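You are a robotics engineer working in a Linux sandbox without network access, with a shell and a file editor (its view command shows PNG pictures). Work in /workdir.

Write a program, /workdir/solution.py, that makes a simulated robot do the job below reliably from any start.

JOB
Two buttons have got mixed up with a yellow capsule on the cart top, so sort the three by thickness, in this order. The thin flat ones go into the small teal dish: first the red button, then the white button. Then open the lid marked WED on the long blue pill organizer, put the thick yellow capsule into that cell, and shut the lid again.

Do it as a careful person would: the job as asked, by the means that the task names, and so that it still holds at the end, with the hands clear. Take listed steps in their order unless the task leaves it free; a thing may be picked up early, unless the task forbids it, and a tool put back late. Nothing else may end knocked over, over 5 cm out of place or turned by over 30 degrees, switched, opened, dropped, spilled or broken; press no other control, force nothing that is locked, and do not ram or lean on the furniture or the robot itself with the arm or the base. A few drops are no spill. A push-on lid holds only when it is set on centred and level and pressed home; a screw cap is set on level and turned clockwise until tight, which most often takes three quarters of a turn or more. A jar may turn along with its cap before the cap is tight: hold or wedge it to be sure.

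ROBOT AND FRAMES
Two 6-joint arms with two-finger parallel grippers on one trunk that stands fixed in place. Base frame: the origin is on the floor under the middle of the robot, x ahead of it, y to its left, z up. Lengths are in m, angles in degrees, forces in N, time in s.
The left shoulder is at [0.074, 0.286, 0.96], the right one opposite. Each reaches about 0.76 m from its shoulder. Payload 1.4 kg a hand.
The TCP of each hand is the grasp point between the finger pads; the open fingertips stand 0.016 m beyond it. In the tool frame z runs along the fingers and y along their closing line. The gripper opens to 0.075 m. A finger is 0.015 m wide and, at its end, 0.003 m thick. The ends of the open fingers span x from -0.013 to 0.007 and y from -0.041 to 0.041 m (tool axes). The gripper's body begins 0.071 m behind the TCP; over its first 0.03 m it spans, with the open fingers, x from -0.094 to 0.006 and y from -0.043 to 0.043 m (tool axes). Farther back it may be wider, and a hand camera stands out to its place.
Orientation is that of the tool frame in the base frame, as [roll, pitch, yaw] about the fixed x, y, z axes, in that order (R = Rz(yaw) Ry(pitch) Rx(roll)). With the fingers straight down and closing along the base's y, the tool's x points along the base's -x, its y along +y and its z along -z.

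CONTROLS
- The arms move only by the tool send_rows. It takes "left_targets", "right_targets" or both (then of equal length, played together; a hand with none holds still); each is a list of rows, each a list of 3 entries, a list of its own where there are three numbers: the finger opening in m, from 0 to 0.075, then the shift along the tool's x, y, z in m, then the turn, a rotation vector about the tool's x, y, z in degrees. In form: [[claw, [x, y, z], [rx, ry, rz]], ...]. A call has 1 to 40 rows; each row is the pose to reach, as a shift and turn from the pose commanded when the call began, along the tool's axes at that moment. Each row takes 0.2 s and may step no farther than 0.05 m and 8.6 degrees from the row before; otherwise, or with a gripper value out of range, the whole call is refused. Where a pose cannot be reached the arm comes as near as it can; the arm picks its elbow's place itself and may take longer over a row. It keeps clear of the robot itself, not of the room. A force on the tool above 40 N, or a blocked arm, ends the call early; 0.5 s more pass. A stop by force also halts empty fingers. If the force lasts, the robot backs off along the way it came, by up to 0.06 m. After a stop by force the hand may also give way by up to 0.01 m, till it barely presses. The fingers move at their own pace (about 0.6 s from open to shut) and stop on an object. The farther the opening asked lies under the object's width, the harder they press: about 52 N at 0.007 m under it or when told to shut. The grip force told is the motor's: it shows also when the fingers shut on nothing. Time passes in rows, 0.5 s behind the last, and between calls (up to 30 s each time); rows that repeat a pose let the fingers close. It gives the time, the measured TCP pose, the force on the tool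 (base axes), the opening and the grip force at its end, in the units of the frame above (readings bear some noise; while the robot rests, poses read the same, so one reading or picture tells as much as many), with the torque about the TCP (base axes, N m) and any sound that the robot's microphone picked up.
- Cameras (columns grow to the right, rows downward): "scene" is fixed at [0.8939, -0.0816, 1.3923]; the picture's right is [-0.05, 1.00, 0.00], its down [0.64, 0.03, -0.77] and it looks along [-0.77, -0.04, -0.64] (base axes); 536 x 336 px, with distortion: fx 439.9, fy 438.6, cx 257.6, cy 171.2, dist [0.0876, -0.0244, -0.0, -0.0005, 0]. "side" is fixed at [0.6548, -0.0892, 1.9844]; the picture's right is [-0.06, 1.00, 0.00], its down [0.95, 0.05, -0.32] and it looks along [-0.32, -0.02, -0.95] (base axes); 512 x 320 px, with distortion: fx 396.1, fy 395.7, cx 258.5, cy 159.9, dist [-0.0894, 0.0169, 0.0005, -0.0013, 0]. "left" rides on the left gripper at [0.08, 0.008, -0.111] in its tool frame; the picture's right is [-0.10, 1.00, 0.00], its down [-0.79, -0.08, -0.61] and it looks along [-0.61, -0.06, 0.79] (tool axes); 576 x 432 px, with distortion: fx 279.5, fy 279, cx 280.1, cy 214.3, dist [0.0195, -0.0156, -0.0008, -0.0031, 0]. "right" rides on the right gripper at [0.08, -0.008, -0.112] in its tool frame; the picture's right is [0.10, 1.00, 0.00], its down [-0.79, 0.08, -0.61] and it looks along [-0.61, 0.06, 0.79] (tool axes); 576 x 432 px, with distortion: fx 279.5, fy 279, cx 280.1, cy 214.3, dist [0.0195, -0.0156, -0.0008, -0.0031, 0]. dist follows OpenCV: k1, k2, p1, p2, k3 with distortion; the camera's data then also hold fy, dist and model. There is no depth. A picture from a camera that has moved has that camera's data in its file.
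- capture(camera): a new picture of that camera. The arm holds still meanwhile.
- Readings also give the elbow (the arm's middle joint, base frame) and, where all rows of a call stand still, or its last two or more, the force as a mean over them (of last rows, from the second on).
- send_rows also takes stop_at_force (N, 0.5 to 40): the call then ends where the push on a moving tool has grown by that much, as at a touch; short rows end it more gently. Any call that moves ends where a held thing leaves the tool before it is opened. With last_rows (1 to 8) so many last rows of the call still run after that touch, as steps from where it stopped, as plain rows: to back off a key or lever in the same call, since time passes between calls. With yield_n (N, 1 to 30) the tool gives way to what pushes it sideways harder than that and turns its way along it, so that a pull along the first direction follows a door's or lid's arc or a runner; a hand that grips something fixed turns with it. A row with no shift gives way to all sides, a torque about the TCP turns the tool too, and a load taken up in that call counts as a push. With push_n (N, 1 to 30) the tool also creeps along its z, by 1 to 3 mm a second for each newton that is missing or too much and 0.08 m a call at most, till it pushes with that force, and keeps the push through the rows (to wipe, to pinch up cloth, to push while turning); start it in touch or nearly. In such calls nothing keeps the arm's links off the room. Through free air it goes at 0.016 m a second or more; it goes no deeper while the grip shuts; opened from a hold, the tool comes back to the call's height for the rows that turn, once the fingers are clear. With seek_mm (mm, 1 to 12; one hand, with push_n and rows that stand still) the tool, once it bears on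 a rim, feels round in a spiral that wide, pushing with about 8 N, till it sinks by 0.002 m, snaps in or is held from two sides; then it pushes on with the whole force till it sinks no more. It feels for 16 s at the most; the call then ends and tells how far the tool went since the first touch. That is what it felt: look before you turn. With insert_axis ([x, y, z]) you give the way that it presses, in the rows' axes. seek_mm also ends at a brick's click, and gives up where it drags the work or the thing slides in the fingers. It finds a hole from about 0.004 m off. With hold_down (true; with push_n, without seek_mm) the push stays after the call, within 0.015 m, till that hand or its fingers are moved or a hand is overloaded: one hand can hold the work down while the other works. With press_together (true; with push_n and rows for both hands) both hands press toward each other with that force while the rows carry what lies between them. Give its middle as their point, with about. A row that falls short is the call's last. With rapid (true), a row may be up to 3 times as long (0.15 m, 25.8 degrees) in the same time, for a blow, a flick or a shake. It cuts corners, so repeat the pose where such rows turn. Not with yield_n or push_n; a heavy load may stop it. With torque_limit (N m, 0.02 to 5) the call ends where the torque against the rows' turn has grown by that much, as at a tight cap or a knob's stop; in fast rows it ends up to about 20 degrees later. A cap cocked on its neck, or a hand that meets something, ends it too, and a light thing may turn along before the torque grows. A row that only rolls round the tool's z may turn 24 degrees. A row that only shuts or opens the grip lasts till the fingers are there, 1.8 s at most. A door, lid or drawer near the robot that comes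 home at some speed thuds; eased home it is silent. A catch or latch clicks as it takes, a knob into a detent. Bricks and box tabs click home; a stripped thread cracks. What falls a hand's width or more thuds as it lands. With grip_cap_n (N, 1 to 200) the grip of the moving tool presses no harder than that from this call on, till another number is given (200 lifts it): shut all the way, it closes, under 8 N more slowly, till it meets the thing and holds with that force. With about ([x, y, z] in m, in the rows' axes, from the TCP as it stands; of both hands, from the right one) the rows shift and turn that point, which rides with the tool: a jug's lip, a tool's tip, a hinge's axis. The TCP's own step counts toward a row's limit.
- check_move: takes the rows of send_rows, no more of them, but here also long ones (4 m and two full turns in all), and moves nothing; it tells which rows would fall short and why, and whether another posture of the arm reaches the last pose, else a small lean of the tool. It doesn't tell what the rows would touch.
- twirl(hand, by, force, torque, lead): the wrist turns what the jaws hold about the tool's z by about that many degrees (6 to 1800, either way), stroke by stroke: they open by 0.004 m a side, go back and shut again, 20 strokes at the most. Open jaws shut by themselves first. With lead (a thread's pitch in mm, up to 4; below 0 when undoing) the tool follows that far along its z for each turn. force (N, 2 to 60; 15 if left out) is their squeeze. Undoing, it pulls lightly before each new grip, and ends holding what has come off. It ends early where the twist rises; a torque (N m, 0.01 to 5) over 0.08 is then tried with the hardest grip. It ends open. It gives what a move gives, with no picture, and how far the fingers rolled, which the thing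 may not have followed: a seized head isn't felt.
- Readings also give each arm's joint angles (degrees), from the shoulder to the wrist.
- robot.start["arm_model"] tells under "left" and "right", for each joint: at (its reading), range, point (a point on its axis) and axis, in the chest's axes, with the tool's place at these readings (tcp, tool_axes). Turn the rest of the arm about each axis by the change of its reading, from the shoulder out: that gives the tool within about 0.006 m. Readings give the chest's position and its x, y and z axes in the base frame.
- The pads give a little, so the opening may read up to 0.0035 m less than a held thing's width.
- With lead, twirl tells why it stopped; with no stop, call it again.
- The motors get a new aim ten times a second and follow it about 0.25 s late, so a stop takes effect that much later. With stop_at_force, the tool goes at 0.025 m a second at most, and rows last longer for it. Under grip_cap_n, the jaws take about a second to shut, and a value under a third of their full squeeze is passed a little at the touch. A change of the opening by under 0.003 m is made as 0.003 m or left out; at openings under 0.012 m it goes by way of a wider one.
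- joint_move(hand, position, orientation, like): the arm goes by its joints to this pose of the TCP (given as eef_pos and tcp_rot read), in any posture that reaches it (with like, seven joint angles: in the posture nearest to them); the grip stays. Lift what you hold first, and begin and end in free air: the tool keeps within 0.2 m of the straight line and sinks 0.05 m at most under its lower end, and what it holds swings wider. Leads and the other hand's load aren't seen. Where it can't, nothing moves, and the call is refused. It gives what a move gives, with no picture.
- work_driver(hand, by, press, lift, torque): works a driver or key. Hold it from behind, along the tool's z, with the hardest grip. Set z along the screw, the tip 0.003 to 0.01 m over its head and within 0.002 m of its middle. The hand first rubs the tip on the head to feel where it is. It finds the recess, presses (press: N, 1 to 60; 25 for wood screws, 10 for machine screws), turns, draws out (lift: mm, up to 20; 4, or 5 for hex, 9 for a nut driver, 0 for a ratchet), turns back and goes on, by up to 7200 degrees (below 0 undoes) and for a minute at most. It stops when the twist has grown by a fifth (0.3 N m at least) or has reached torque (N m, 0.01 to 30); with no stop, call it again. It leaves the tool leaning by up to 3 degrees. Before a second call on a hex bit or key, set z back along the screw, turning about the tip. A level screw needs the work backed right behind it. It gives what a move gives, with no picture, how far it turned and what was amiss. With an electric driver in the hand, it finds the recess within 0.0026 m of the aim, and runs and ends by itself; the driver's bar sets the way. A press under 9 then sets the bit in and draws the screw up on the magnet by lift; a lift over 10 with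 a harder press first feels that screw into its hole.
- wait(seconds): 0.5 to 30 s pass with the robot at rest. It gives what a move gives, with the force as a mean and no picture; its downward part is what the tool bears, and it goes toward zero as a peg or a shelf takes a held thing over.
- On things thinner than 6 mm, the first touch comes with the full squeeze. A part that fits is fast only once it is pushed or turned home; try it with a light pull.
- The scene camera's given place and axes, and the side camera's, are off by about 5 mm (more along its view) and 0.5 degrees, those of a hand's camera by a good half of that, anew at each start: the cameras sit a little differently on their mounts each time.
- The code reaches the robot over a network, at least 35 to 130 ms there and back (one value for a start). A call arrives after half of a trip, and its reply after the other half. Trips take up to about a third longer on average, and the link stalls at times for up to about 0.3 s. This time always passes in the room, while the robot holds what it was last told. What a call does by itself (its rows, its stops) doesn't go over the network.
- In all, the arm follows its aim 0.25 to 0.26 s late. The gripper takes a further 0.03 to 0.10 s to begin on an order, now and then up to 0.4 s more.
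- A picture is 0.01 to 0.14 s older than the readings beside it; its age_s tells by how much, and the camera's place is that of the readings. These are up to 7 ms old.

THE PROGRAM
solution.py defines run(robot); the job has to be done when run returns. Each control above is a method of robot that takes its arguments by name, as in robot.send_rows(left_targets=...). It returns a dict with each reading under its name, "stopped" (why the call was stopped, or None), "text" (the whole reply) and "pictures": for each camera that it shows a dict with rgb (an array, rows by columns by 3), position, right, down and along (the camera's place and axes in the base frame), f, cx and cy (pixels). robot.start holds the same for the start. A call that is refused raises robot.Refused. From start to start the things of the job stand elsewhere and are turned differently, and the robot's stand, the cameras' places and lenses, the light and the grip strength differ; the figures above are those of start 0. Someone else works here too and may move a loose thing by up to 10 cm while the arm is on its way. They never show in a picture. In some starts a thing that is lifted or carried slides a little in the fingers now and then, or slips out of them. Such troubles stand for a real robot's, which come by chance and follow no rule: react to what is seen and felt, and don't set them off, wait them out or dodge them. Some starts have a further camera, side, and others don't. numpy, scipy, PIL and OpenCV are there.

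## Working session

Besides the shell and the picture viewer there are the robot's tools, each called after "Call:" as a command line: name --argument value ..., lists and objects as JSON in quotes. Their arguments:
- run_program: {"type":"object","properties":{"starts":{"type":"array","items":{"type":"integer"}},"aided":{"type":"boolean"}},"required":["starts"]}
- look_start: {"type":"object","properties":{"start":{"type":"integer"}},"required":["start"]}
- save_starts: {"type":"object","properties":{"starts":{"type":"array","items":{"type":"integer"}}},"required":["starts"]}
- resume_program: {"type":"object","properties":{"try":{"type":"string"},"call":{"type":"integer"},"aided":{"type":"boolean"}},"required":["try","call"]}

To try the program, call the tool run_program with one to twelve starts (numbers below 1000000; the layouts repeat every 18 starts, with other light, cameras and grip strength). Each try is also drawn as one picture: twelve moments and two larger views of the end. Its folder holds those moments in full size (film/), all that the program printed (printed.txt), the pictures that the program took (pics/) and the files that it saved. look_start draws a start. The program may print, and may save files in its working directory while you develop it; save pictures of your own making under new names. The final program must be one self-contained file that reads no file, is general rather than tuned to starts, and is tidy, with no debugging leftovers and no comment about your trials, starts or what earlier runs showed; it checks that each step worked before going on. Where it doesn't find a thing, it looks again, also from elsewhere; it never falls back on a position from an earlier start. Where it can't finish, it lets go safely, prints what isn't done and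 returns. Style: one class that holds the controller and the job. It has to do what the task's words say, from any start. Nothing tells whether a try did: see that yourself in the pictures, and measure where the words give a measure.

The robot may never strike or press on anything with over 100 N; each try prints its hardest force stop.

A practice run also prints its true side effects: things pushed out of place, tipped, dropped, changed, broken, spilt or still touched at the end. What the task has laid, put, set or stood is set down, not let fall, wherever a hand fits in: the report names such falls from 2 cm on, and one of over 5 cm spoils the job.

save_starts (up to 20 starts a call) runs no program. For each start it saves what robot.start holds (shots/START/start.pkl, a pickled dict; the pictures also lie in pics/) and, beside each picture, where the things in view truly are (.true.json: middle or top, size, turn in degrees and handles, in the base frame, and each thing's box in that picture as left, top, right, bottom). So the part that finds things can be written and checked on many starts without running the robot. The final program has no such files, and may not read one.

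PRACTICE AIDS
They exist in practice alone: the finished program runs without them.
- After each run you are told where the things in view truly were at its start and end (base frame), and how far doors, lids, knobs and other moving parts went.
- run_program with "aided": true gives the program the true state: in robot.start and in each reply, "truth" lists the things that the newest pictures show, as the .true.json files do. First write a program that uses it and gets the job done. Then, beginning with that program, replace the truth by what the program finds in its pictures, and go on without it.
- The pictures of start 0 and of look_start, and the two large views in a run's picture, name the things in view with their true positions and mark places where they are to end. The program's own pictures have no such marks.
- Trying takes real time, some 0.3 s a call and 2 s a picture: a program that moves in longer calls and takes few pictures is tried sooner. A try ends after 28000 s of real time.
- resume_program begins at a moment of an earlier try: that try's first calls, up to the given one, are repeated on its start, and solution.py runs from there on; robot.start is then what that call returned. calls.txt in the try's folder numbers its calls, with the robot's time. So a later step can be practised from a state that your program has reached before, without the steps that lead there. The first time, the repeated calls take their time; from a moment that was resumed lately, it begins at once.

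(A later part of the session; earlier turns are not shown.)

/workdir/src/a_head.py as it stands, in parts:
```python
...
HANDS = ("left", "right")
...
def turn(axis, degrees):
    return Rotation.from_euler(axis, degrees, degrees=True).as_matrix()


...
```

```bash
cd /workdir && cat exp/lib.py exp/kin.py tv.py draw.py m.py mont.py solution.py
```

```text
import numpy as np, cv2, pickle, json
from scipy.spatial.transform import Rotation as Rot
np.set_printoptions(precision=4, suppress=True, linewidth=160)
DOWN = np.diag([-1.0, 1.0, -1.0])
def rot(axis, deg):
    return Rot.from_euler(axis, deg, degrees=True).as_matrix()
def grip_R(yaw=0, lean=0):
    return rot('z', yaw) @ rot('y', -lean) @ DOWN
class X:
    def __init__(s, robot):
        s.r = robot; s.last = robot.start; s.log=[]; s.n=0
        s.gap = {h: s.last[h+'_finger_gap'] for h in ('left','right')}
        s.cmd = {h: s.pose(h) for h in ('left','right')}
    def pose(s, h):
        return np.array(s.last[h+'_eef_pos']), Rot.from_euler('xyz', s.last[h+'_tcp_rot'], degrees=True).as_matrix()
    def keep(s, o, tag):
        s.last = {**s.last, **o}
        s.log.append((tag, o))
        return o
    def show(s, h, tag=''):
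        p,R = s.pose(h); cp,cR = s.cmd[h]
        print(f"{tag} t={s.last['time_s']} {h} p={p} err={(p-cp)*1000} rerr={Rot.from_matrix(R@cR.T).as_rotvec(degrees=True)} F={s.last[h+'_force']} gap={s.last[h+'_finger_gap']} g={s.last[h+'_grasp_force']} q={s.last[h+'_joint angles']} stop={s.last.get('stopped')}")
        t=s.last['text']
        for l in t.split('\n'):
            if not l.startswith(('left_','right_','time_s','chest')): print('    |',l)
    def go(s, h, p=None, R=None, gap=None, step=0.025, ang=6, hold=0, tag='', **kw):
        p0,R0 = s.cmd[h]
        p = p0 if p is None else np.array(p,float); R = R0 if R is None else R
        if gap is not None: s.gap[h]=gap
        d = R0.T@(p-p0); rv = Rot.from_matrix(R0.T@R).as_rotvec(degrees=True)
        n = int(max(1,np.ceil(np.linalg.norm(d)/step),np.ceil(np.linalg.norm(rv)/ang)))
        n=min(n,40-hold)
        rows = [[s.gap[h], (d*k/n).tolist(), (rv*k/n).tolist()] for k in list(range(1,n+1))+[n]*hold]
        o = s.keep(s.r.send_rows(**{h+'_targets':rows}, **kw), 'go')
        s.cmd[h]=(p,R)
        s.show(h,tag)
        if o['stopped']: s.cmd[h]=s.pose(h)
        return o
    def cap(s, c):
        o = s.keep(s.r.capture(camera=c),'cap')
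        return o['pictures'][c]
    def truth(s, name):
        for tag,o in reversed([('s',s.r.start)]+s.log):
            t=o.get('truth')
            if not t: continue
            t=t['things'] if isinstance(t,dict) else t
            r=[x for x in t if x['name'].endswith(name)]
            if r: return r
    def save(s):
        pickle.dump([('start',s.r.start)]+s.log, open('log.pkl','wb'))
class Arm:
    def __init__(s, start, h):
        m = start['arm_model'][h]
        use = [i for i,a in enumerate(m['axis']) if np.linalg.norm(a)>0.5]
        s.use=use
        s.at=np.array(m['at'])[use]; s.lim=np.array(m['range'])[use]
        s.chest=np.array(start['chest position'])
        s.pt=np.array(m['point'])[use]+s.chest; s.ax=np.array(m['axis'])[use]; s.ax/=np.linalg.norm(s.ax,axis=1)[:,None]
        s.tcp=np.array(m['tcp'])+s.chest
        s.R=Rot.from_matrix(np.array(m['tool_axes']).T).as_matrix()
    def fk(s,q):
        R=np.eye(3); t=np.zeros(3); P=[];A=[]
        for a,p,d in zip(s.ax,s.pt,np.radians(q-s.at)):
            P.append(R@p+t);A.append(R@a)
            Q=cv2.Rodrigues(a*d)[0]
            t=R@(p-Q@p)+t; R=R@Q
        return R@s.tcp+t,R@s.R,np.array(P),np.array(A)
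    def ik(s,p,R,q=None):
        q=np.array([s.at[0],35,80,60,90,s.at[5]]) if q is None else np.array(q,float)
        for i in range(60):
            tp,tR,P,A=s.fk(q)
            e=np.r_[p-tp,0.2*cv2.Rodrigues(R@tR.T)[0].ravel()]
            if np.abs(e).max()<2e-5: break
            J=np.c_[np.cross(A,tp-P),0.2*A].T
            dq=np.degrees(np.linalg.solve(J.T@J+1e-5*np.eye(6),J.T@e))
            q=q+dq*min(1,20/np.abs(dq).max())
        ok=np.abs(e).max()<1e-3
        return q,(min((q-s.lim[:,0]).min(),(s.lim[:,1]-q).min()) if ok else -99)
import pickle,glob,json,os,sys,time
exec(open('src/a_head.py').read()+open('src/a_init.py').read()+open('src/b_vision.py').read())
np.set_printoptions(precision=1,suppress=True,linewidth=200)
def truth(s):
    T={}
    for f in glob.glob(f'shots/{s}/pics/*.true.json'):
        for t in json.load(open(f))['things']:
            if 'centre' in t: T[(t['name'],tuple(t['centre']))]=t
    return list(T.values())
KEY={RED:'button',WHITE:'button',CAPSULE:'capsule',DISH:'dish',ORGANIZER:'organizer'}
if __name__=='__main__':
  tips=[]
  for s in (list(map(int,sys.argv[1:])) or sorted(map(int,os.listdir('shots')))):
    d=pickle.load(open(f'shots/{s}/start.pkl','rb')); T=truth(s)
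    c=PillSorter(SimpleNamespace(start=d)); t0=time.time()
    for k in range(2): c.measure_top(c.make_view('scene',d['pictures']['scene']))
    line=f'{s} top {c.top:.3f}'
    for cam in ['scene','right','left']:
        v=c.make_view(cam,d['pictures'][cam])
        c.measure(v,SMALL)
        if cam!='scene':
            c.calibrate_camera(v)
        line+=f' | {cam[0]}'
        off=0
        for n in [ORGANIZER,DISH,RED,WHITE,CAPSULE]:
            if n not in v.outlines: line+='   --'; continue
            t=min([t for t in T if t['name'].endswith(KEY[n])],key=lambda t:np.hypot(*(c.things[n][:2]-t['centre'][:2])))
            e=(c.things[n][:2]-t['centre'][:2])*1000
            line+=f' {np.hypot(*(e-off)):4.1f}'
            if n==ORGANIZER: off=e
            if n==CAPSULE: line+=f'/{(c.things[n][2]-t["yaw"]+90)%180-90:3.0f}'
        if cam!='scene':
            line+=' T' if c.arms[cam].calibrated else ' t'
        if len(sys.argv)>1:
            for x in v.debug: print(cam,x[0],x[1]*[1000,1000,1],np.round(x[2:],2).tolist())
            print(getattr(v,'tipdebug',[0,0])[:2],c.error[cam])
    print(line,f'{time.time()-t0:.1f}s',flush=True)
from mont import mont
def rays_px(v,r): return cv2.projectPoints(np.c_[r,np.ones(len(r))],np.zeros(3),np.zeros(3),v.matrix,v.dist)[0].reshape(-1,2)
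def overlay(c,v,sc=3,crop=None,gamma=0.7,title=''):
    im=(255*(np.clip(v.rgb,0,255)/255)**gamma).astype(np.uint8)[:,:,::-1]
    im=cv2.resize(im,None,fx=sc,fy=sc,interpolation=cv2.INTER_CUBIC)
    P=lambda px:np.round(((px+.5)*sc-.5)*16).astype(np.int32)
    for n,p in c.things.items():
        for s in c.solids(n,p,c.floor_under(n,p)):
            h=silhouette(s,v.position,v.axes)
            if np.abs(h).max()<3: cv2.polylines(im,[P(rays_px(v,h))],True,(0,255,0) if n in v.outlines else (255,255,255),1,cv2.LINE_AA,4)
    R=list(v.outlines.values())+list(getattr(v,'tipdebug',[0,0,[]])[2])
    if v.camera in HANDS:
        a=c.arms[v.camera]
        for s in fingertip_solids(a.gap):
            cv2.polylines(im,[P(rays_px(v,silhouette(s,a.camera_place,a.camera_axes)))],True,(255,255,0),1,cv2.LINE_AA,4)
    for r in R:
        for p in P(rays_px(v,r)): cv2.circle(im,tuple(map(int,p)),14,(255,0,255),-1,cv2.LINE_AA,4)
    if crop is not None:
        x0,y0,x1,y1=[max(0,int(k*sc)) for k in crop]; im=im[y0:y1,x0:x1].copy()
    cv2.putText(im,title,(4,16),0,0.55,(0,255,255),1)
    return im
import sys,cv2,glob,os
from mont import mont
# usage: m.py out cols scale files...
out,cols,sc=sys.argv[1],int(sys.argv[2]),float(sys.argv[3])
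ims=[]
for f in sys.argv[4:]:
    crop=None
    if ':' in f: f,c=f.split(':'); crop=list(map(int,c.split(',')))
    im=cv2.imread(f)
    if crop: im=im[crop[1]:crop[3],crop[0]:crop[2]]
    im=cv2.resize(im,None,fx=sc,fy=sc,interpolation=cv2.INTER_CUBIC if sc>1 else cv2.INTER_AREA)
    g=float(os.environ.get('G',1))
    if g!=1: im=(255*(im/255.)**g).astype('uint8')
    cv2.putText(im,os.path.basename(f)[:-4],(4,16),0,0.55,(0,255,255),1)
    ims.append(im)
cv2.imwrite(out,mont(ims,cols))
import sys,pickle,numpy as np,cv2
def mont(ims,cols):
    h=max(i.shape[0] for i in ims);w=max(i.shape[1] for i in ims)
    rows=(len(ims)+cols-1)//cols
    M=np.zeros((rows*h,cols*w,3),np.uint8)
    for k,i in enumerate(ims):
        M[k//cols*h:k//cols*h+i.shape[0],k%cols*w:k%cols*w+i.shape[1]]=i
    return M
if __name__=='__main__':
  for cam in ['scene','right','left']:
    for part in range(2):
        ims=[]
        for s in range(part*9,part*9+9):
            d=pickle.load(open(f'shots/{s}/start.pkl','rb'))
            im=d['pictures'][cam]['rgb'][:,:,::-1].copy()
            cv2.putText(im,str(s),(5,25),0,0.9,(0,255,255),2)
            ims.append(im)
        cv2.imwrite(f'view/{cam}{part}.png',mont(ims,3))
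import numpy as np, cv2, pickle, json
from scipy.spatial.transform import Rotation as Rot
np.set_printoptions(precision=4, suppress=True, linewidth=160)
DOWN = np.diag([-1.0, 1.0, -1.0])
def rot(axis, deg):
    return Rot.from_euler(axis, deg, degrees=True).as_matrix()
def grip_R(yaw=0, lean=0):
    return rot('z', yaw) @ rot('y', -lean) @ DOWN
class X:
    def __init__(s, robot):
        s.r = robot; s.last = robot.start; s.log=[]; s.n=0
        s.gap = {h: s.last[h+'_finger_gap'] for h in ('left','right')}
        s.cmd = {h: s.pose(h) for h in ('left','right')}
    def pose(s, h):
        return np.array(s.last[h+'_eef_pos']), Rot.from_euler('xyz', s.last[h+'_tcp_rot'], degrees=True).as_matrix()
    def keep(s, o, tag):
        s.last = {**s.last, **o}
        s.log.append((tag, o))
        return o
    def show(s, h, tag=''):
        p,R = s.pose(h); cp,cR = s.cmd[h]
        print(f"{tag} t={s.last['time_s']} {h} p={p} err={(p-cp)*1000} rerr={Rot.from_matrix(R@cR.T).as_rotvec(degrees=True)} F={s.last[h+'_force']} gap={s.last[h+'_finger_gap']} g={s.last[h+'_grasp_force']} q={s.last[h+'_joint angles']} stop={s.last.get('stopped')}")
        t=s.last['text']
        for l in t.split('\n'):
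            if not l.startswith(('left_','right_','time_s','chest')): print('    |',l)
    def go(s, h, p=None, R=None, gap=None, step=0.025, ang=6, hold=0, tag='', **kw):
        p0,R0 = s.cmd[h]
        p = p0 if p is None else np.array(p,float); R = R0 if R is None else R
        if gap is not None: s.gap[h]=gap
        d = R0.T@(p-p0); rv = Rot.from_matrix(R0.T@R).as_rotvec(degrees=True)
        n = int(max(1,np.ceil(np.linalg.norm(d)/step),np.ceil(np.linalg.norm(rv)/ang)))
        n=min(n,40-hold)
        rows = [[s.gap[h], (d*k/n).tolist(), (rv*k/n).tolist()] for k in list(range(1,n+1))+[n]*hold]
        o = s.keep(s.r.send_rows(**{h+'_targets':rows}, **kw), 'go')
        s.cmd[h]=(p,R)
        s.show(h,tag)
        if o['stopped']: s.cmd[h]=s.pose(h)
        return o
    def cap(s, c):
        o = s.keep(s.r.capture(camera=c),'cap')
        return o['pictures'][c]
    def truth(s, name):
        for tag,o in reversed([('s',s.r.start)]+s.log):
            t=o.get('truth')
            if not t: continue
            t=t['things'] if isinstance(t,dict) else t
            r=[x for x in t if x['name'].endswith(name)]
            if r: return r
    def save(s):
        pickle.dump([('start',s.r.start)]+s.log, open('log.pkl','wb'))
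class Arm:
    def __init__(s, start, h):
        m = start['arm_model'][h]
        use = [i for i,a in enumerate(m['axis']) if np.linalg.norm(a)>0.5]
        s.use=use
        s.at=np.array(m['at'])[use]; s.lim=np.array(m['range'])[use]
        s.chest=np.array(start['chest position'])
        s.pt=np.array(m['point'])[use]+s.chest; s.ax=np.array(m['axis'])[use]; s.ax/=np.linalg.norm(s.ax,axis=1)[:,None]
        s.tcp=np.array(m['tcp'])+s.chest
        s.R=Rot.from_matrix(np.array(m['tool_axes']).T).as_matrix()
    def fk(s,q):
        R=np.eye(3); t=np.zeros(3); P=[];A=[]
        for a,p,d in zip(s.ax,s.pt,np.radians(q-s.at)):
            P.append(R@p+t);A.append(R@a)
            Q=cv2.Rodrigues(a*d)[0]
            t=R@(p-Q@p)+t; R=R@Q
        return R@s.tcp+t,R@s.R,np.array(P),np.array(A)
    def ik(s,p,R,q=None):
        q=np.array([s.at[0],35,80,60,90,s.at[5]]) if q is None else np.array(q,float)
        for i in range(60):
            tp,tR,P,A=s.fk(q)
            e=np.r_[p-tp,0.2*cv2.Rodrigues(R@tR.T)[0].ravel()]
            if np.abs(e).max()<2e-5: break
            J=np.c_[np.cross(A,tp-P),0.2*A].T
            dq=np.degrees(np.linalg.solve(J.T@J+1e-5*np.eye(6),J.T@e))
            q=q+dq*min(1,20/np.abs(dq).max())
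        ok=np.abs(e).max()<1e-3
        return q,(min((q-s.lim[:,0]).min(),(s.lim[:,1]-q).min()) if ok else -99)
def run(robot):
    x=X(robot)
    lid=x.truth('wednesday lid')[0]; H=np.array(lid['handles'][0])
    A={h:Arm(robot.start,h) for h in ('left','right')}
    def go(h,p,yaw,lean,cap=True,**k):
        R=grip_R(yaw,lean)
        m=A[h].ik(np.array(p),R)[1]
        if m<2: print('skip',h,p,yaw,lean,m); return
        x.go(h,p,R,tag=f'{yaw},{lean}',**k)
        if cap: x.cap(h)
    go('right',[0.3,-0.3,1.0],0,0,False)
    for d,yaw,lean in [([-0.06,0,0.10],0,10),([-0.03,0,0.06],0,10),([0.05,0,0.04],0,15),([0.06,0,0.035],-30,15),([0.05,0.0,0.035],0,30),([-0.02,0,0.04],0,30),([-0.03,0,0.03],0,45),([-0.06,0,0.01],0,0),([-0.06,0,0.01],0,20),([-0.06,0,0.03],-30,20)]:
        go('left',H+d,yaw,lean)
    go('left',[0.36,0.1,0.95],0,10,False)
    for d,yaw,lean in [([-0.06,-0.1,0.10],0,10),([0.05,-0.1,0.04],0,10),([0.06,-0.05,0.035],30,15),([-0.06,-0.1,0.01],0,0),([-0.06,-0.1,0.01],0,20),([-0.06,-0.1,0.02],40,20)]:
        go('right',H+d,yaw,lean)
    # finger profile
    go('right',[0.38,-0.22,0.95],60,20,False)
    go('left',[0.38,-0.02,0.85],0,0,False,gap=0.0)
    go('right',[0.45,-0.14,0.89],90,35)
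    go('right',[0.40,-0.12,0.875],90,45)
    x.cap('scene')
    go('right',[0.38,-0.22,0.95],60,20,False)
    # push test
    go('left',[0.41,-0.027,0.86],0,45,False)
    go('left',[0.40,-0.027,0.828],0,45)
    x.go('left',[0.455,-0.027,0.828],step=0.004,stop_at_force=12,tag='push')
    x.cap('left')
    print(x.truth('organizer'))
    x.go('left',[0.40,-0.027,0.828])
    x.save()
```

View /workdir/start0/pics/000_scene.png

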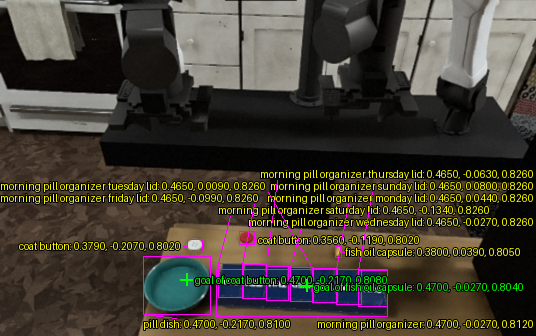

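```bash
cd /workdir && cat t.py; ls runs/003_start0 runs/003_start0/pics; cat runs/003_start0/printed.txt | head -70; cat shots/0/pics/*scene.true.json | python3 -c "
import json,sys
for t in json.load(sys.stdin)['things']: print(t)"
```

```text
__name__='x'
exec(open('tv.py').read());exec(open('draw.py').read())
np.set_printoptions(precision=2)
D=[];ims=[]
for s in sorted(map(int,os.listdir('shots'))):
    d=pickle.load(open(f'shots/{s}/start.pkl','rb'))
    c=PillSorter(SimpleNamespace(start=d))
    for cam in HANDS:
        v=c.make_view(cam,d['pictures'][cam]); c.calibrate_camera(v)
        if hasattr(v,'tipdebug') and all(n>50 and f>0.4 for n,f in v.tipdebug[1]): D.append((c.arms[cam],v.tipdebug[2],cam,s))
        if np.abs(c.arms[cam].camera_given-[0.08,0.008 if cam=='left' else -0.008,-0.1113]).max()>0.0007: print(s,cam,c.arms[cam].camera_given*1000)
print(len(D))
def tips(g):
    x0,x1,f0,f1,t0,t1,i0=g/1000
    return [np.r_[box((f0,x0),(s*(0.0375+i0),s*(0.0375+t0)),(0.016,)),box((f1,x1),(s*0.0375,s*(0.0375+t1)),(0.016-0.022,))] for s in (-1,1)]
def err(sh,g,d):
    a,rays=d[:2]
    return np.concatenate([outline_error(r,[t],a.camera_given+sh/1000,a.camera_axes)*280 for r,t in zip(rays,tips(g))])
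g0=np.array([5,5,-3,-23,2.5,5.5,0.]);g=g0.copy()
S=np.zeros((len(D),3))
from scipy.sparse import lil_matrix
def res(x,w):
    g=x[:7];S=x[7:].reshape(-1,3)
    return np.concatenate([np.r_[soften(err(s,g,d),w),s/1.5] for s,d in zip(S,D)]+[(g-g0)*np.array([.1,.1,.3,.1,.1,.1,20])])
ns=[sum(map(len,d[1]))+3 for d in D]; J=lil_matrix((sum(ns)+7,7+3*len(D)),dtype=int); J[:,:7]=1; k=0
for i,n in enumerate(ns): J[k:k+n,7+3*i:10+3*i]=1; k+=n
x=np.r_[g,S.ravel()]
for w in (5,1,0.5): x=least_squares(res,x,args=(w,),jac_sparsity=J,max_nfev=40).x
g=x[:7];S=x[7:].reshape(-1,3)
print(g,S.mean(0),S.std(0))
for cam in HANDS: print(cam,S[[d[2]==cam for d in D]].mean(0),sum(d[2]==cam for d in D))
print([round(np.median(abs(err(s,g,d))),2) for s,d in zip(S,D)])
runs/003_start0:
calls.txt
film
film.png
log.pkl
pics
printed.txt
solution.py

runs/003_start0/pics:
000_left.json
000_left.png
000_right.json
000_right.png
000_scene.json
000_scene.png
000_side.json
000_side.png
003_left.json
003_left.png
005_left.json
005_left.png
008_left.json
008_left.png
010_left.json
010_left.png
012_left.json
012_left.png
014_left.json
014_left.png
017_left.json
017_left.png
019_left.json
019_left.png
023_right.json
023_right.png
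025_right.json
025_right.png
027_right.json
027_right.png
030_right.json
030_right.png
032_right.json
032_right.png
034_right.json
034_right.png
039_right.json
039_right.png
042_right.json
042_right.png
043_scene.json
043_scene.png
048_left.json
048_left.png
050_left.json
050_left.png
0,0 t=1.4 right p=[ 0.3002 -0.299   0.9986] err=[ 0.2  1.  -1.4] rerr=[ 0.1003  0.2999 -0.1003] F=[5.8, 0.9, 2.7] gap=0.075 g=0.1 q=[0.1, 2.9, 0.0, 97.4, 79.9, 89.9, 0.3] stop=None
    | right joints allow a turn about the tool's z of: [120.0, -120.0]
0,10 t=3.6 left p=[ 0.3769 -0.028   0.9298] err=[-1.1 -1.   3.8] rerr=[-0.4922 -0.1004  0.0127] F=[3.5, -3.3, 2.0] gap=0.075 g=0.1 q=[44.6, 44.3, 0.0, 53.6, 74.5, 96.7, 44.2] stop=None
    | left joints allow a turn about the tool's z of: [170.0, -70.0]
0,10 t=4.9 left p=[ 0.4052 -0.0265  0.8887] err=[-2.8  0.5  2.7] rerr=[-0.  -0.   0.2] F=[-6.2, 6.1, -1.2] gap=0.075 g=0.1 q=[42.2, 50.5, 0.0, 51.9, 70.1, 96.7, 41.9] stop=None
    | left joints allow a turn about the tool's z of: [160.0, -70.0]
skip left [ 0.488 -0.027  0.866] 0 15 -99
skip left [ 0.498 -0.027  0.861] -30 15 -99
0,30 t=6.4 left p=[ 0.486  -0.0301  0.8624] err=[-2.  -3.1  1.4] rerr=[-0.4346  0.3992 -0.0485] F=[6.8, -5.6, 0.7] gap=0.075 g=0.0 q=[40.7, 50.6, 0.0, 60.3, 45.5, 108.5, 36.9] stop=None
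    | left joints allow a turn about the tool's z of: [160.0, -80.0]
0,30 t=7.6 left p=[ 0.4176 -0.0266  0.8622] err=[-0.4  0.4 -3.8] rerr=[ 0.265   0.7986 -0.4518] F=[5.3, -6.5, -0.8] gap=0.075 g=0.0 q=[46.1, 38.5, 0.0, 81.1, 39.2, 110.7, 41.7] stop=None
    | left joints allow a turn about the tool's z of: [160.0, -70.0]
0,45 t=8.9 left p=[ 0.4085 -0.0264  0.852 ] err=[ 0.5  0.6 -4. ] rerr=[0.0699 0.7001 0.2703] F=[3.9, -5.1, -1.0] gap=0.075 g=0.0 q=[51.1, 31.9, 0.0, 100.0, 16.8, 123.1, 41.8] stop=None
    | left joints allow a turn about the tool's z of: [160.0, -70.0]
0,0 t=11.1 left p=[ 0.3769 -0.0275  0.8391] err=[-1.1 -0.5  3.1] rerr=[ 0.0007 -0.8     0.1   ] F=[-8.1, 6.0, -0.4] gap=0.075 g=0.0 q=[42.4, 54.5, 0.0, 56.8, 68.1, 90.5, 42.4] stop=None
    | left joints allow a turn about the tool's z of: [160.0, -70.0]
0,20 t=12.6 left p=[ 0.3771 -0.025   0.8301] err=[-0.9  2.  -5.9] rerr=[ 0.3791  0.6987 -0.2655] F=[5.7, -5.9, -1.6] gap=0.075 g=0.0 q=[47.1, 40.6, 0.0, 83.3, 42.9, 104.2, 45.1] stop=None
    | left joints allow a turn about the tool's z of: [170.0, -70.0]
-30,20 t=14.2 left p=[ 0.3778 -0.027   0.8509] err=[-0.2  0.  -5.1] rerr=[0.7389 0.1513 0.3027] F=[-2.4, 0.3, -0.7] gap=0.075 g=0.1 q=[46.5, 37.1, 0.0, 84.6, 39.6, 96.0, 15.7] stop=None
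    | left joints allow a turn about the tool's z of: [140.0, -100.0]
0,10 t=16.5 left p=[0.3583 0.0985 0.9425] err=[-1.7 -1.5 -7.5] rerr=[ 0.5948  0.8979 -0.3004] F=[-3.8, 1.4, -3.4] gap=0.075 g=0.0 q=[32.8, 20.9, 0.0, 87.3, 64.4, 95.4, 32.1] stop=None
    | left joints allow a turn about the tool's z of: [160.0, -80.0]
0,10 t=18.8 right p=[ 0.377  -0.1283  0.9292] err=[-1.  -1.3  3.2] rerr=[0.197  0.0002 0.1347] F=[-6.7, -4.8, -2.2] gap=0.075 g=0.1 q=[27.3, 20.3, 0.0, 91.2, 59.6, 94.4, 26.9] stop=None
    | right joints allow a turn about the tool's z of: [90.0, -150.0]
0,10 t=20.7 right p=[ 0.4879 -0.1253  0.8701] err=[-0.1  1.7  4.1] rerr=[-0.0984 -0.6    -0.0179] F=[-10.7, -3.6, -1.6] gap=0.075 g=0.1 q=[21.7, 46.2, 0.0, 64.0, 59.9, 94.0, 21.4] stop=None
    | right joints allow a turn about the tool's z of: [100.0, -140.0]
30,15 t=22.5 right p=[ 0.498  -0.0782  0.8656] err=[ 0.  -1.2  4.6] rerr=[ 0.0645 -0.3085 -0.7261] F=[1.6, 1.3, 1.3] gap=0.075 g=0.0 q=[26.9, 48.9, 0.0, 60.5, 55.4, 89.5, -2.3] stop=None
    | right joints allow a turn about the tool's z of: [120.0, -120.0]
0,0 t=24.4 right p=[ 0.3882 -0.1218  0.843 ] err=[10.2  5.2  7. ] rerr=[ 0.7187 -2.3944  0.9145] F=[2.6, 2.9, 4.4] gap=0.0749 g=0.0 q=[25.9, 34.1, 0.0, 91.4, 52.0, 90.4, 24.9] stop=None
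    | right joints allow a turn about the tool's z of: [90.0, -150.0]
0,20 t=25.8 right p=[ 0.3774 -0.1203  0.844 ] err=[-0.6  6.7  8. ] rerr=[1.41   0.1    0.5118] F=[2.6, 3.7, 6.3] gap=0.0749 g=0.2 q=[30.1, 19.2, 0.0, 114.0, 28.8, 98.5, 28.5] stop=None
    | right joints allow a turn about the tool's z of: [90.0, -150.0]
40,20 t=27.8 right p=[ 0.3765 -0.1324  0.8472] err=[-1.5 -5.4  1.2] rerr=[-1.7741  0.2167 -1.0307] F=[-1.8, -0.3, 1.1] gap=0.075 g=0.0 q=[28.2, 18.0, 0.0, 114.8, 28.6, 87.7, -10.6] stop=None
    | right joints allow a turn about the tool's z of: [130.0, -110.0]
60,20 t=29.7 right p=[ 0.3771 -0.2198  0.9448] err=[-2.9  0.2 -5.2] rerr=[-0.4161  0.6773 -0.1655] F=[-3.0, -0.1, -3.5] gap=0.075 g=0.1 q=[12.3, 6.9, 0.0, 104.5, 55.4, 75.6, -45.8] stop=None
    | right joints allow a turn about the tool's z of: [170.0, -70.0]
0,0 t=31.7 left p=[ 0.3816 -0.0175  0.852 ] err=[1.6 2.5 2. ] rerr=[-0.1016 -0.5997 -0.3005] F=[-8.1, 8.7, -0.7] gap=0.0 g=33.4 q=[41.1, 53.2, 0.0, 56.4, 69.9, 90.3, 40.8] stop=None
    | left joints allow a turn about the tool's z of: [160.0, -70.0]
90,35 t=33.4 right p=[ 0.4498 -0.1423  0.8901] err=[-0.2 -2.3  0.1] rerr=[-0.2006 -0.1633 -0.5144] F=[-7.6, -1.4, -1.2] gap=0.075 g=0.1 q=[14.3, 28.3, 0.0, 91.1, 50.4, 56.6, -72.1] stop=None
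    | right joints allow a turn about the tool's z of: [20.0, 0.0]
90,45 t=34.8 right p=[ 0.403  -0.1215  0.871 ] err=[ 3.  -1.5 -4. ] rerr=[-0.4996  0.1433 -0.1592] F=[0.8, 0.3, 0.1] gap=0.075 g=0.0 q=[15.2, 20.5, 0.0, 110.4, 34.6, 47.4, -68.9] stop=None
    | right joints allow a turn about the tool's z of: [200.0, -40.0]
60,20 t=37.0 right p=[ 0.3773 -0.2198  0.9449] err=[-2.7  0.2 -5.1] rerr=[0.0292 0.8519 0.371 ] F=[-3.2, 0.0, -3.3] gap=0.075 g=0.1 q=[12.1, 7.1, 0.0, 104.3, 55.8, 75.0, -46.5] stop=None
    | right joints allow a turn about the tool's z of: [170.0, -70.0]
0,45 t=39.1 left p=[ 0.4095 -0.0266  0.8543] err=[-0.5  0.4 -5.7] rerr=[0.141  0.9002 0.3403] F=[3.0, -3.1, -1.1] gap=0.0 g=33.9 q=[51.0, 31.9, 0.0, 99.3, 17.7, 122.9, 41.9] stop=None
    | left joints allow a turn about the tool's z of: [20.0, -70.0]
0,45 t=40.1 left p=[ 0.4046 -0.0309  0.8422] err=[ 4.6 -3.9 14.2] rerr=[-1.1779 -1.1133  0.0863] F=[-0.1, 0.1, 6.1] gap=0.0 g=33.3 q=[52.1, 32.1, 0.0, 103.3, 11.5, 124.1, 42.3] stop=None
    | left joints allow a turn about the tool's z of: [160.0, -70.0]
push t=43.6 left p=[ 0.4571 -0.0326  0.8418] err=[ 2.1 -5.6 13.8] rerr=[-1.6401 -1.8271  0.1761] F=[-4.2, 2.9, 3.1] gap=0.0 g=33.6 q=[47.1, 38.2, 0.0, 94.1, 11.0, 121.5, 37.3] stop=None
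    | left joints allow a turn about the tool's z of: [160.0, -80.0]
[{'name': 'morning pill organizer', 'centre': [0.503, -0.059, 0.812], 'size': [0.252, 0.052, 0.024], 'yaw': -97.0, 'tilt': 0, 'foot_top_z': [0.8, 0.824]}]
 t=44.8 left p=[ 0.4017 -0.0288  0.8252] err=[ 1.7 -1.8 -2.8] rerr=[-0.2125  0.4002 -0.3114] F=[3.3, -4.6, -1.2] gap=0.0 g=33.7 q=[52.0, 34.1, 0.0, 103.6, 10.7, 123.4, 42.1] stop=None
    | left joints allow a turn about the tool's z of: [160.0, -70.0]
{'name': 'coat button', 'centre': [0.356, -0.119, 0.802], 'size': [0.025, 0.025, 0.004], 'yaw': -9.0, 'tilt': 0, 'foot_top_z': [0.8, 0.804], 'box': [239, 231, 254, 244]}
{'name': 'pill dish', 'centre': [0.47, -0.217, 0.81], 'size': [0.1, 0.098, 0.021], 'yaw': 0.0, 'tilt': 0, 'foot_top_z': [0.8, 0.821], 'box': [143, 256, 210, 314]}
{'name': 'coat button', 'centre': [0.379, -0.207, 0.802], 'size': [0.025, 0.025, 0.004], 'yaw': 74.0, 'tilt': 0, 'foot_top_z': [0.8, 0.804], 'box': [187, 239, 202, 251]}
{'name': 'morning pill organizer wednesday lid', 'centre': [0.465, -0.027, 0.826], 'handles': [[0.438, -0.027, 0.826]], 'moves': 'turns', 'axis': [0.0, 1.0, 0.0], 'pivot': [0.496, -0.027, 0.826], 'now': -0.0, 'shut_open': [0.0, 110.0], 'box': [290, 267, 313, 301]}
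{'name': 'fish oil capsule', 'centre': [0.38, 0.039, 0.805], 'size': [0.024, 0.01, 0.01], 'yaw': 160.0, 'tilt': 35, 'foot_top_z': [0.797, 0.812], 'box': [335, 246, 341, 257]}
{'name': 'morning pill organizer wednesday cell', 'top': [0.47, -0.027, 0.804], 'size': [0.028, 0.04], 'yaw': -90.0}
{'name': 'morning pill organizer saturday lid', 'centre': [0.465, -0.134, 0.826], 'handles': [[0.438, -0.134, 0.826]], 'moves': 'turns', 'axis': [0.0, 1.0, 0.0], 'pivot': [0.496, -0.134, 0.826], 'now': -0.0, 'shut_open': [0.0, 110.0], 'box': [218, 263, 243, 297]}
{'name': 'morning pill organizer monday lid', 'centre': [0.465, 0.044, 0.826], 'handles': [[0.438, 0.044, 0.826]], 'moves': 'turns', 'axis': [0.0, 1.0, 0.0], 'pivot': [0.496, 0.044, 0.826], 'now': -0.0, 'shut_open': [0.0, 110.0], 'box': [336, 269, 361, 304]}
{'name': 'morning pill organizer friday lid', 'centre': [0.465, -0.099, 0.826], 'handles': [[0.438, -0.099, 0.826]], 'moves': 'turns', 'axis': [0.0, 1.0, 0.0], 'pivot': [0.496, -0.099, 0.826], 'now': -0.0, 'shut_open': [0.0, 110.0], 'box': [242, 264, 266, 298]}
{'name': 'morning pill organizer sunday lid', 'centre': [0.465, 0.08, 0.826], 'handles': [[0.438, 0.08, 0.826]], 'moves': 'turns', 'axis': [0.0, 1.0, 0.0], 'pivot': [0.496, 0.08, 0.826], 'now': -0.0, 'shut_open': [0.0, 110.0], 'box': [358, 270, 387, 306]}
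{'name': 'morning pill organizer tuesday lid', 'centre': [0.465, 0.009, 0.826], 'handles': [[0.438, 0.009, 0.826]], 'moves': 'turns', 'axis': [0.0, 1.0, 0.0], 'pivot': [0.496, 0.009, 0.826], 'now': -0.0, 'shut_open': [0.0, 110.0], 'box': [312, 268, 337, 302]}
{'name': 'morning pill organizer thursday lid', 'centre': [0.465, -0.063, 0.826], 'handles': [[0.438, -0.063, 0.826]], 'moves': 'turns', 'axis': [0.0, 1.0, 0.0], 'pivot': [0.496, -0.063, 0.826], 'now': -0.0, 'shut_open': [0.0, 110.0], 'box': [266, 266, 288, 300]}
{'name': 'morning pill organizer', 'centre': [0.47, -0.027, 0.812], 'size': [0.252, 0.052, 0.024], 'yaw': -90.0, 'tilt': 0, 'foot_top_z': [0.8, 0.824], 'box': [216, 269, 387, 316]}
{'name': 'microwave timer', 'centre': [0.383, 0.32, 0.93], 'handles': [[0.374, 0.32, 0.93]], 'moves': 'turns', 'axis': [1.0, 0.0, 0.0], 'pivot': [0.392, 0.32, 0.93], 'now': 0.0, 'shut_open': [0.0, 200.0]}
{'name': 'cart leaf bracket', 'centre': [0.339, 0.334, 0.733], 'handles': [[0.339, 0.19, 0.755]], 'moves': 'turns', 'axis': [0.0, 0.0, -1.0], 'pivot': [0.339, 0.45, 0.72], 'now': 0.0, 'shut_open': [0.0, 90.0]}
{'name': 'lid', 'centre': [0.75, -0.237, 1.01], 'size': [0.032, 0.032, 0.013], 'yaw': 90.0, 'tilt': 0, 'foot_top_z': [1.003, 1.016]}
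```

```bash
cd /workdir && P=runs/003_start0/pics && G=0.7 python3 m.py view/a.png 3 1 $P/003_left.png $P/010_left.png $P/012_left.png $P/017_left.png $P/030_right.png $P/042_right.png
```

```text
(no output)
```

View /workdir/view/a.png

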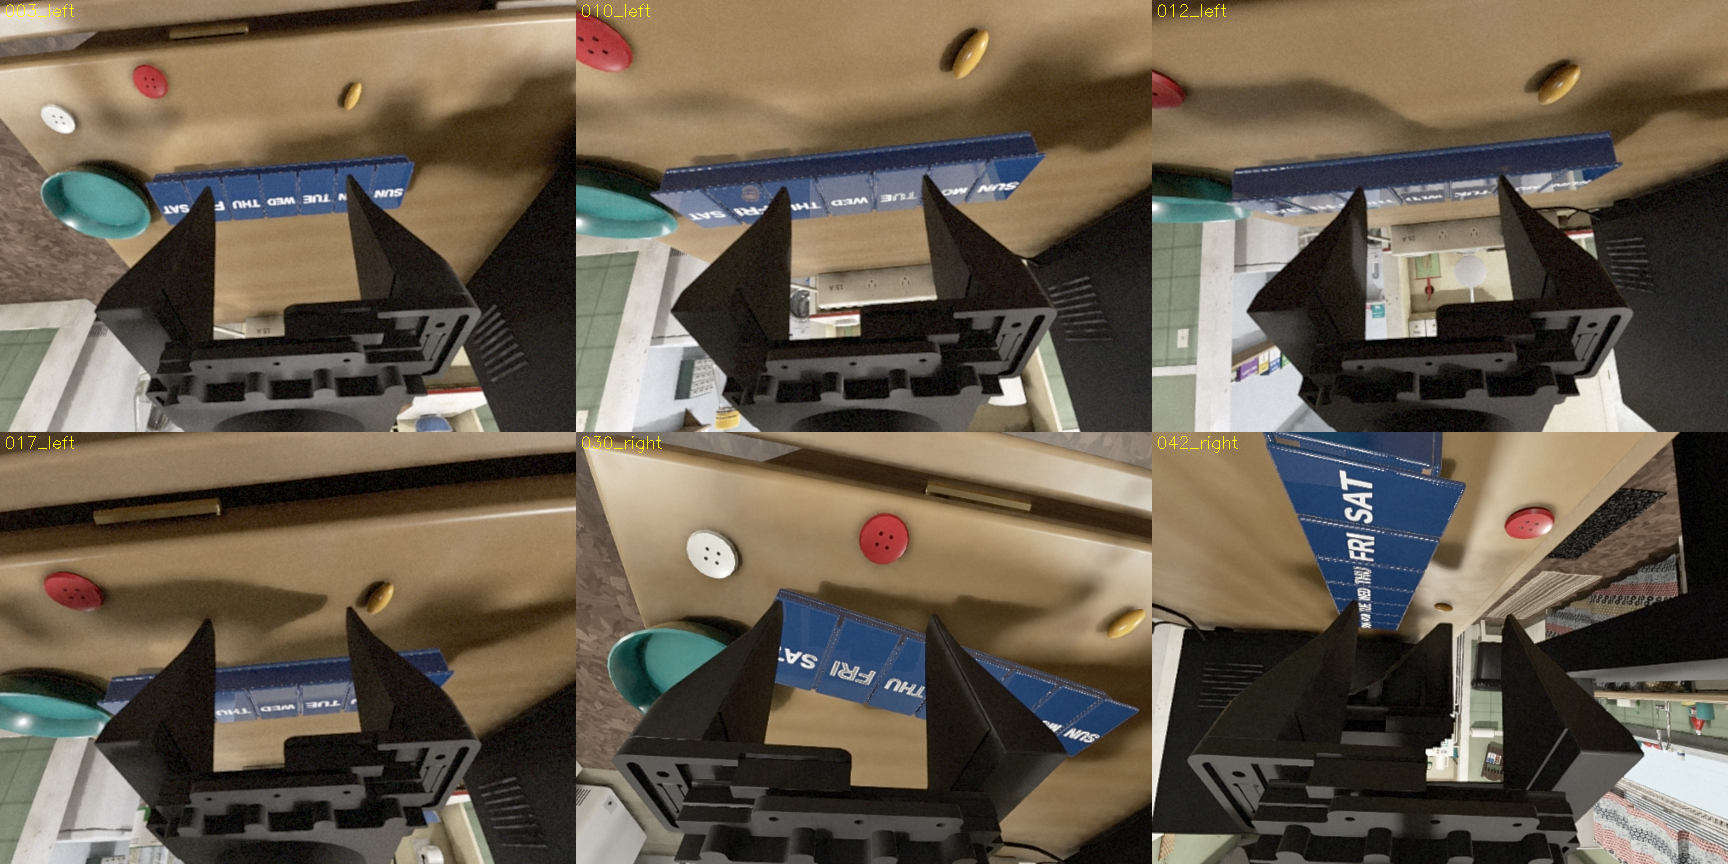

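```bash
cd /workdir && cat > t.py <<'EOF'
__name__='x'
exec(open('tv.py').read())
np.set_printoptions(precision=2)
for r in ['002','003']:
    L=pickle.load(open(f'runs/{r}_start0/log.pkl','rb'))
    last={}
    for tag,o in L:
        last.update({k:v for k,v in o.items() if k!='pictures'})
        for c,p in (o.get('pictures') or {}).items():
            if c in HANDS:
                R=turn('xyz',last[c+'_tcp_rot']); P=np.array(last[c+'_eef_pos'])
                A=R.T@np.array([p['right'],p['down'],p['along']]).T
                print(tag,c,R.T@(p['position']-P)*1000,Rotation.from_matrix(A).as_euler('xyz',degrees=True),p.get('age_s'))
d=L[0][1]
print({k:(v if k!='rgb' else 0) for k,v in d['pictures']['left'].items()})
print(d['arm_model'])
M={h:[] for h in HANDS}
for s in sorted(map(int,os.listdir('shots'))):
    d=pickle.load(open(f'shots/{s}/start.pkl','rb'))
    for c in HANDS:
        p=d['pictures'][c];R=turn('xyz',d[c+'_tcp_rot']); P=np.array(d[c+'_eef_pos'])
        A=R.T@np.array([p['right'],p['down'],p['along']]).T
        M[c].append(np.r_[R.T@(p['position']-P)*1000,Rotation.from_matrix(A).as_euler('xyz',degrees=True)])
for c in HANDS: print(c,np.mean(M[c],0),np.std(M[c],0))
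print(np.array(M['left'])[:20])
EOF
python3 t.py
```

```text
start right [  80.82   -8.22 -111.18] [-37.74  -0.02  84.48] 0.04
start left [  80.04    6.13 -110.89] [-37.84  -0.03  95.67] 0.037
cap left [  80.26    6.08 -111.03] [-37.78  -0.05  95.62] 0.02
cap left [  79.99    6.1  -110.9 ] [-37.78   0.02  95.63] 0.039
cap left [  80.21    6.09 -110.78] [-37.76  -0.01  95.62] 0.025
cap left [  80.09    6.19 -110.59] [-37.83  -0.    95.63] 0.035
cap left [  80.26    6.31 -111.1 ] [-37.79  -0.04  95.68] 0.045
cap right [  80.96   -7.39 -111.41] [-37.73  -0.11  84.41] 0.049
cap right [  80.64   -7.38 -111.73] [-37.71  -0.11  84.44] 0.019
start right [  80.82   -8.22 -111.18] [-37.74  -0.02  84.48] 0.04
start left [  80.04    6.13 -110.89] [-37.84  -0.03  95.67] 0.037
cap left [  80.19    6.1  -110.94] [-37.82  -0.08  95.68] 0.031
cap left [  80.12    6.44 -111.  ] [-37.82  -0.09  95.65] 0.05
cap left [  80.68    6.17 -110.64] [-37.92  -0.08  95.68] 0.047
cap left [  80.61    6.18 -110.66] [-37.81   0.02  95.62] 0.032
cap left [  80.26    6.27 -111.15] [-37.76  -0.06  95.65] 0.042
cap left [  79.95    6.34 -110.93] [-37.79  -0.03  95.68] 0.029
cap left [  80.53    6.19 -111.12] [-37.8   -0.    95.63] 0.026
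cap left [  79.34    6.65 -110.88] [-37.73  -0.24  95.76] 0.036
cap right [  80.79   -8.24 -111.45] [-37.76  -0.03  84.43] 0.045
cap right [  80.84   -8.29 -111.66] [-37.85  -0.07  84.52] 0.022
cap right [  80.78   -8.05 -111.66] [-37.71  -0.05  84.53] 0.032
cap right [  80.67   -8.2  -111.48] [-37.72  -0.07  84.57] 0.042
cap right [  80.64   -8.29 -111.23] [-37.73  -0.06  84.47] 0.019
cap right [  81.06   -7.81 -111.33] [-37.76  -0.13  84.48] 0.039
cap right [  80.77   -7.4  -111.64] [-37.66  -0.02  84.47] 0.03
cap right [  80.36   -7.22 -111.52] [-37.76  -0.06  84.39] 0.04
cap left [  80.48    6.48 -111.56] [-37.81  -0.03  95.58] 0.031
cap left [  80.29    6.15 -111.27] [-37.81  -0.01  95.59] 0.044
{'position': array([0.19, 0.05, 1.13]), 'right': array([ 0.1 ,  0.99, -0.  ]), 'down': array([ 0.78, -0.08,  0.62]), 'along': array([ 0.61, -0.06, -0.79]), 'f': 279.5, 'cx': 280.1, 'cy': 214.3, 'fy': 279.0, 'dist': array([ 0.02, -0.02, -0.  , -0.  ,  0.  ]), 'model': 'radial', 'age_s': 0.037, 'rgb': 0}
{'left': {'at': [44.99, 19.56, 0.0, 73.25, 86.96, 90.1, 44.76], 'range': [[-148.0, 173.0], [-88.0, 118.0], [0.0, 0.0], [2.0, 175.0], [-88.0, 88.0], [2.0, 178.0], [-118.0, 118.0]], 'point': [[0.06, 0.3, -0.0409], [0.0741, 0.2858, 0.0], [0.0741, 0.2858, 0.0], [0.1366, 0.2234, 0.2488], [0.3118, 0.0483, 0.2967], [0.34, 0.0202, 0.2229], [0.3122, 0.048, 0.1874]], 'axis': [[0.0, 0.0, -1.0], [0.7069, 0.7073, 0.0], [0.0, 0.0, 0.0], [0.7069, 0.7073, 0.0], [0.7069, 0.7073, 0.0], [0.7073, -0.7069, 0.0041], [-0.0042, 0.0016, 1.0]], 'slides': [False, False, False, False, False, False, False], 'tcp': [0.2687, 0.048, 0.0562], 'tool_axes': [[-1.0, 0.004, -0.0042], [0.004, 1.0, -0.0016], [0.0042, -0.0016, -1.0]]}, 'right': {'at': [13.0, 9.35, 0.0, 86.29, 84.02, 89.67, 13.03], 'range': [[-148.0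, 173.0], [-88.0, 118.0], [0.0, 0.0], [2.0, 175.0], [-88.0, 88.0], [2.0, 178.0], [-118.0, 118.0]], 'point': [[0.06, -0.3, -0.0409], [0.0795, -0.2955, 0.0], [0.0795, -0.2955, 0.0], [0.1213, -0.2858, 0.2605], [0.3646, -0.2296, 0.2961], [0.4035, -0.2207, 0.2224], [0.3652, -0.2293, 0.1868]], 'axis': [[0.0, 0.0, 1.0], [-0.225, 0.9744, 0.0], [0.0, 0.0, 0.0], [-0.225, 0.9744, 0.0], [-0.225, 0.9744, 0.0], [-0.9743, -0.225, -0.006], [0.0046, 0.007, -1.0]], 'slides': [False, False, False, False, False, False, False], 'tcp': [0.3218, -0.2284, 0.0557], 'tool_axes': [[-1.0, 0.0005, -0.0045], [0.0004, 1.0, 0.007], [0.0046, 0.007, -1.0]]}}
left [  79.92    7.92 -111.06  -37.75   -0.01   95.59] [1.06 1.22 0.18 0.06 0.06 0.06]
right [  80.     -7.84 -111.37  -37.75   -0.02   84.4 ] [0.52 0.47 0.17 0.06 0.07 0.06]
[[  80.04    6.13 -110.89  -37.84   -0.03   95.67]
 [  79.72    6.09 -111.2   -37.78   -0.04   95.5 ]
 [  81.51    8.12 -110.99  -37.73    0.02   95.58]
 [  79.31    6.55 -110.72  -37.76    0.01   95.6 ]
 [  78.63    6.75 -110.89  -37.62   -0.02   95.54]
 [  80.61    9.7  -111.04  -37.81    0.09   95.48]
 [  79.09    8.39 -111.23  -37.82   -0.01   95.66]
 [  79.76    9.2  -110.71  -37.72   -0.02   95.58]
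 [  78.66    8.35 -111.18  -37.83    0.06   95.55]
 [  81.42    8.99 -111.11  -37.85   -0.08   95.61]
 [  79.64    9.9  -110.89  -37.78   -0.07   95.61]
 [  78.93    9.44 -111.23  -37.81   -0.03   95.68]
 [  78.73    8.44 -110.97  -37.82   -0.03   95.58]
 [  79.53    9.34 -111.11  -37.71   -0.02   95.52]
 [  81.13    8.79 -111.16  -37.74   -0.04   95.56]
 [  80.24    6.25 -111.29  -37.7     0.     95.55]
 [  80.35    6.81 -111.15  -37.74   -0.08   95.57]
 [  78.95    7.02 -111.14  -37.68   -0.03   95.53]
 [  79.45    9.6  -110.93  -37.73   -0.02   95.58]
 [  79.04    8.7  -111.03  -37.75   -0.     95.6 ]]
```

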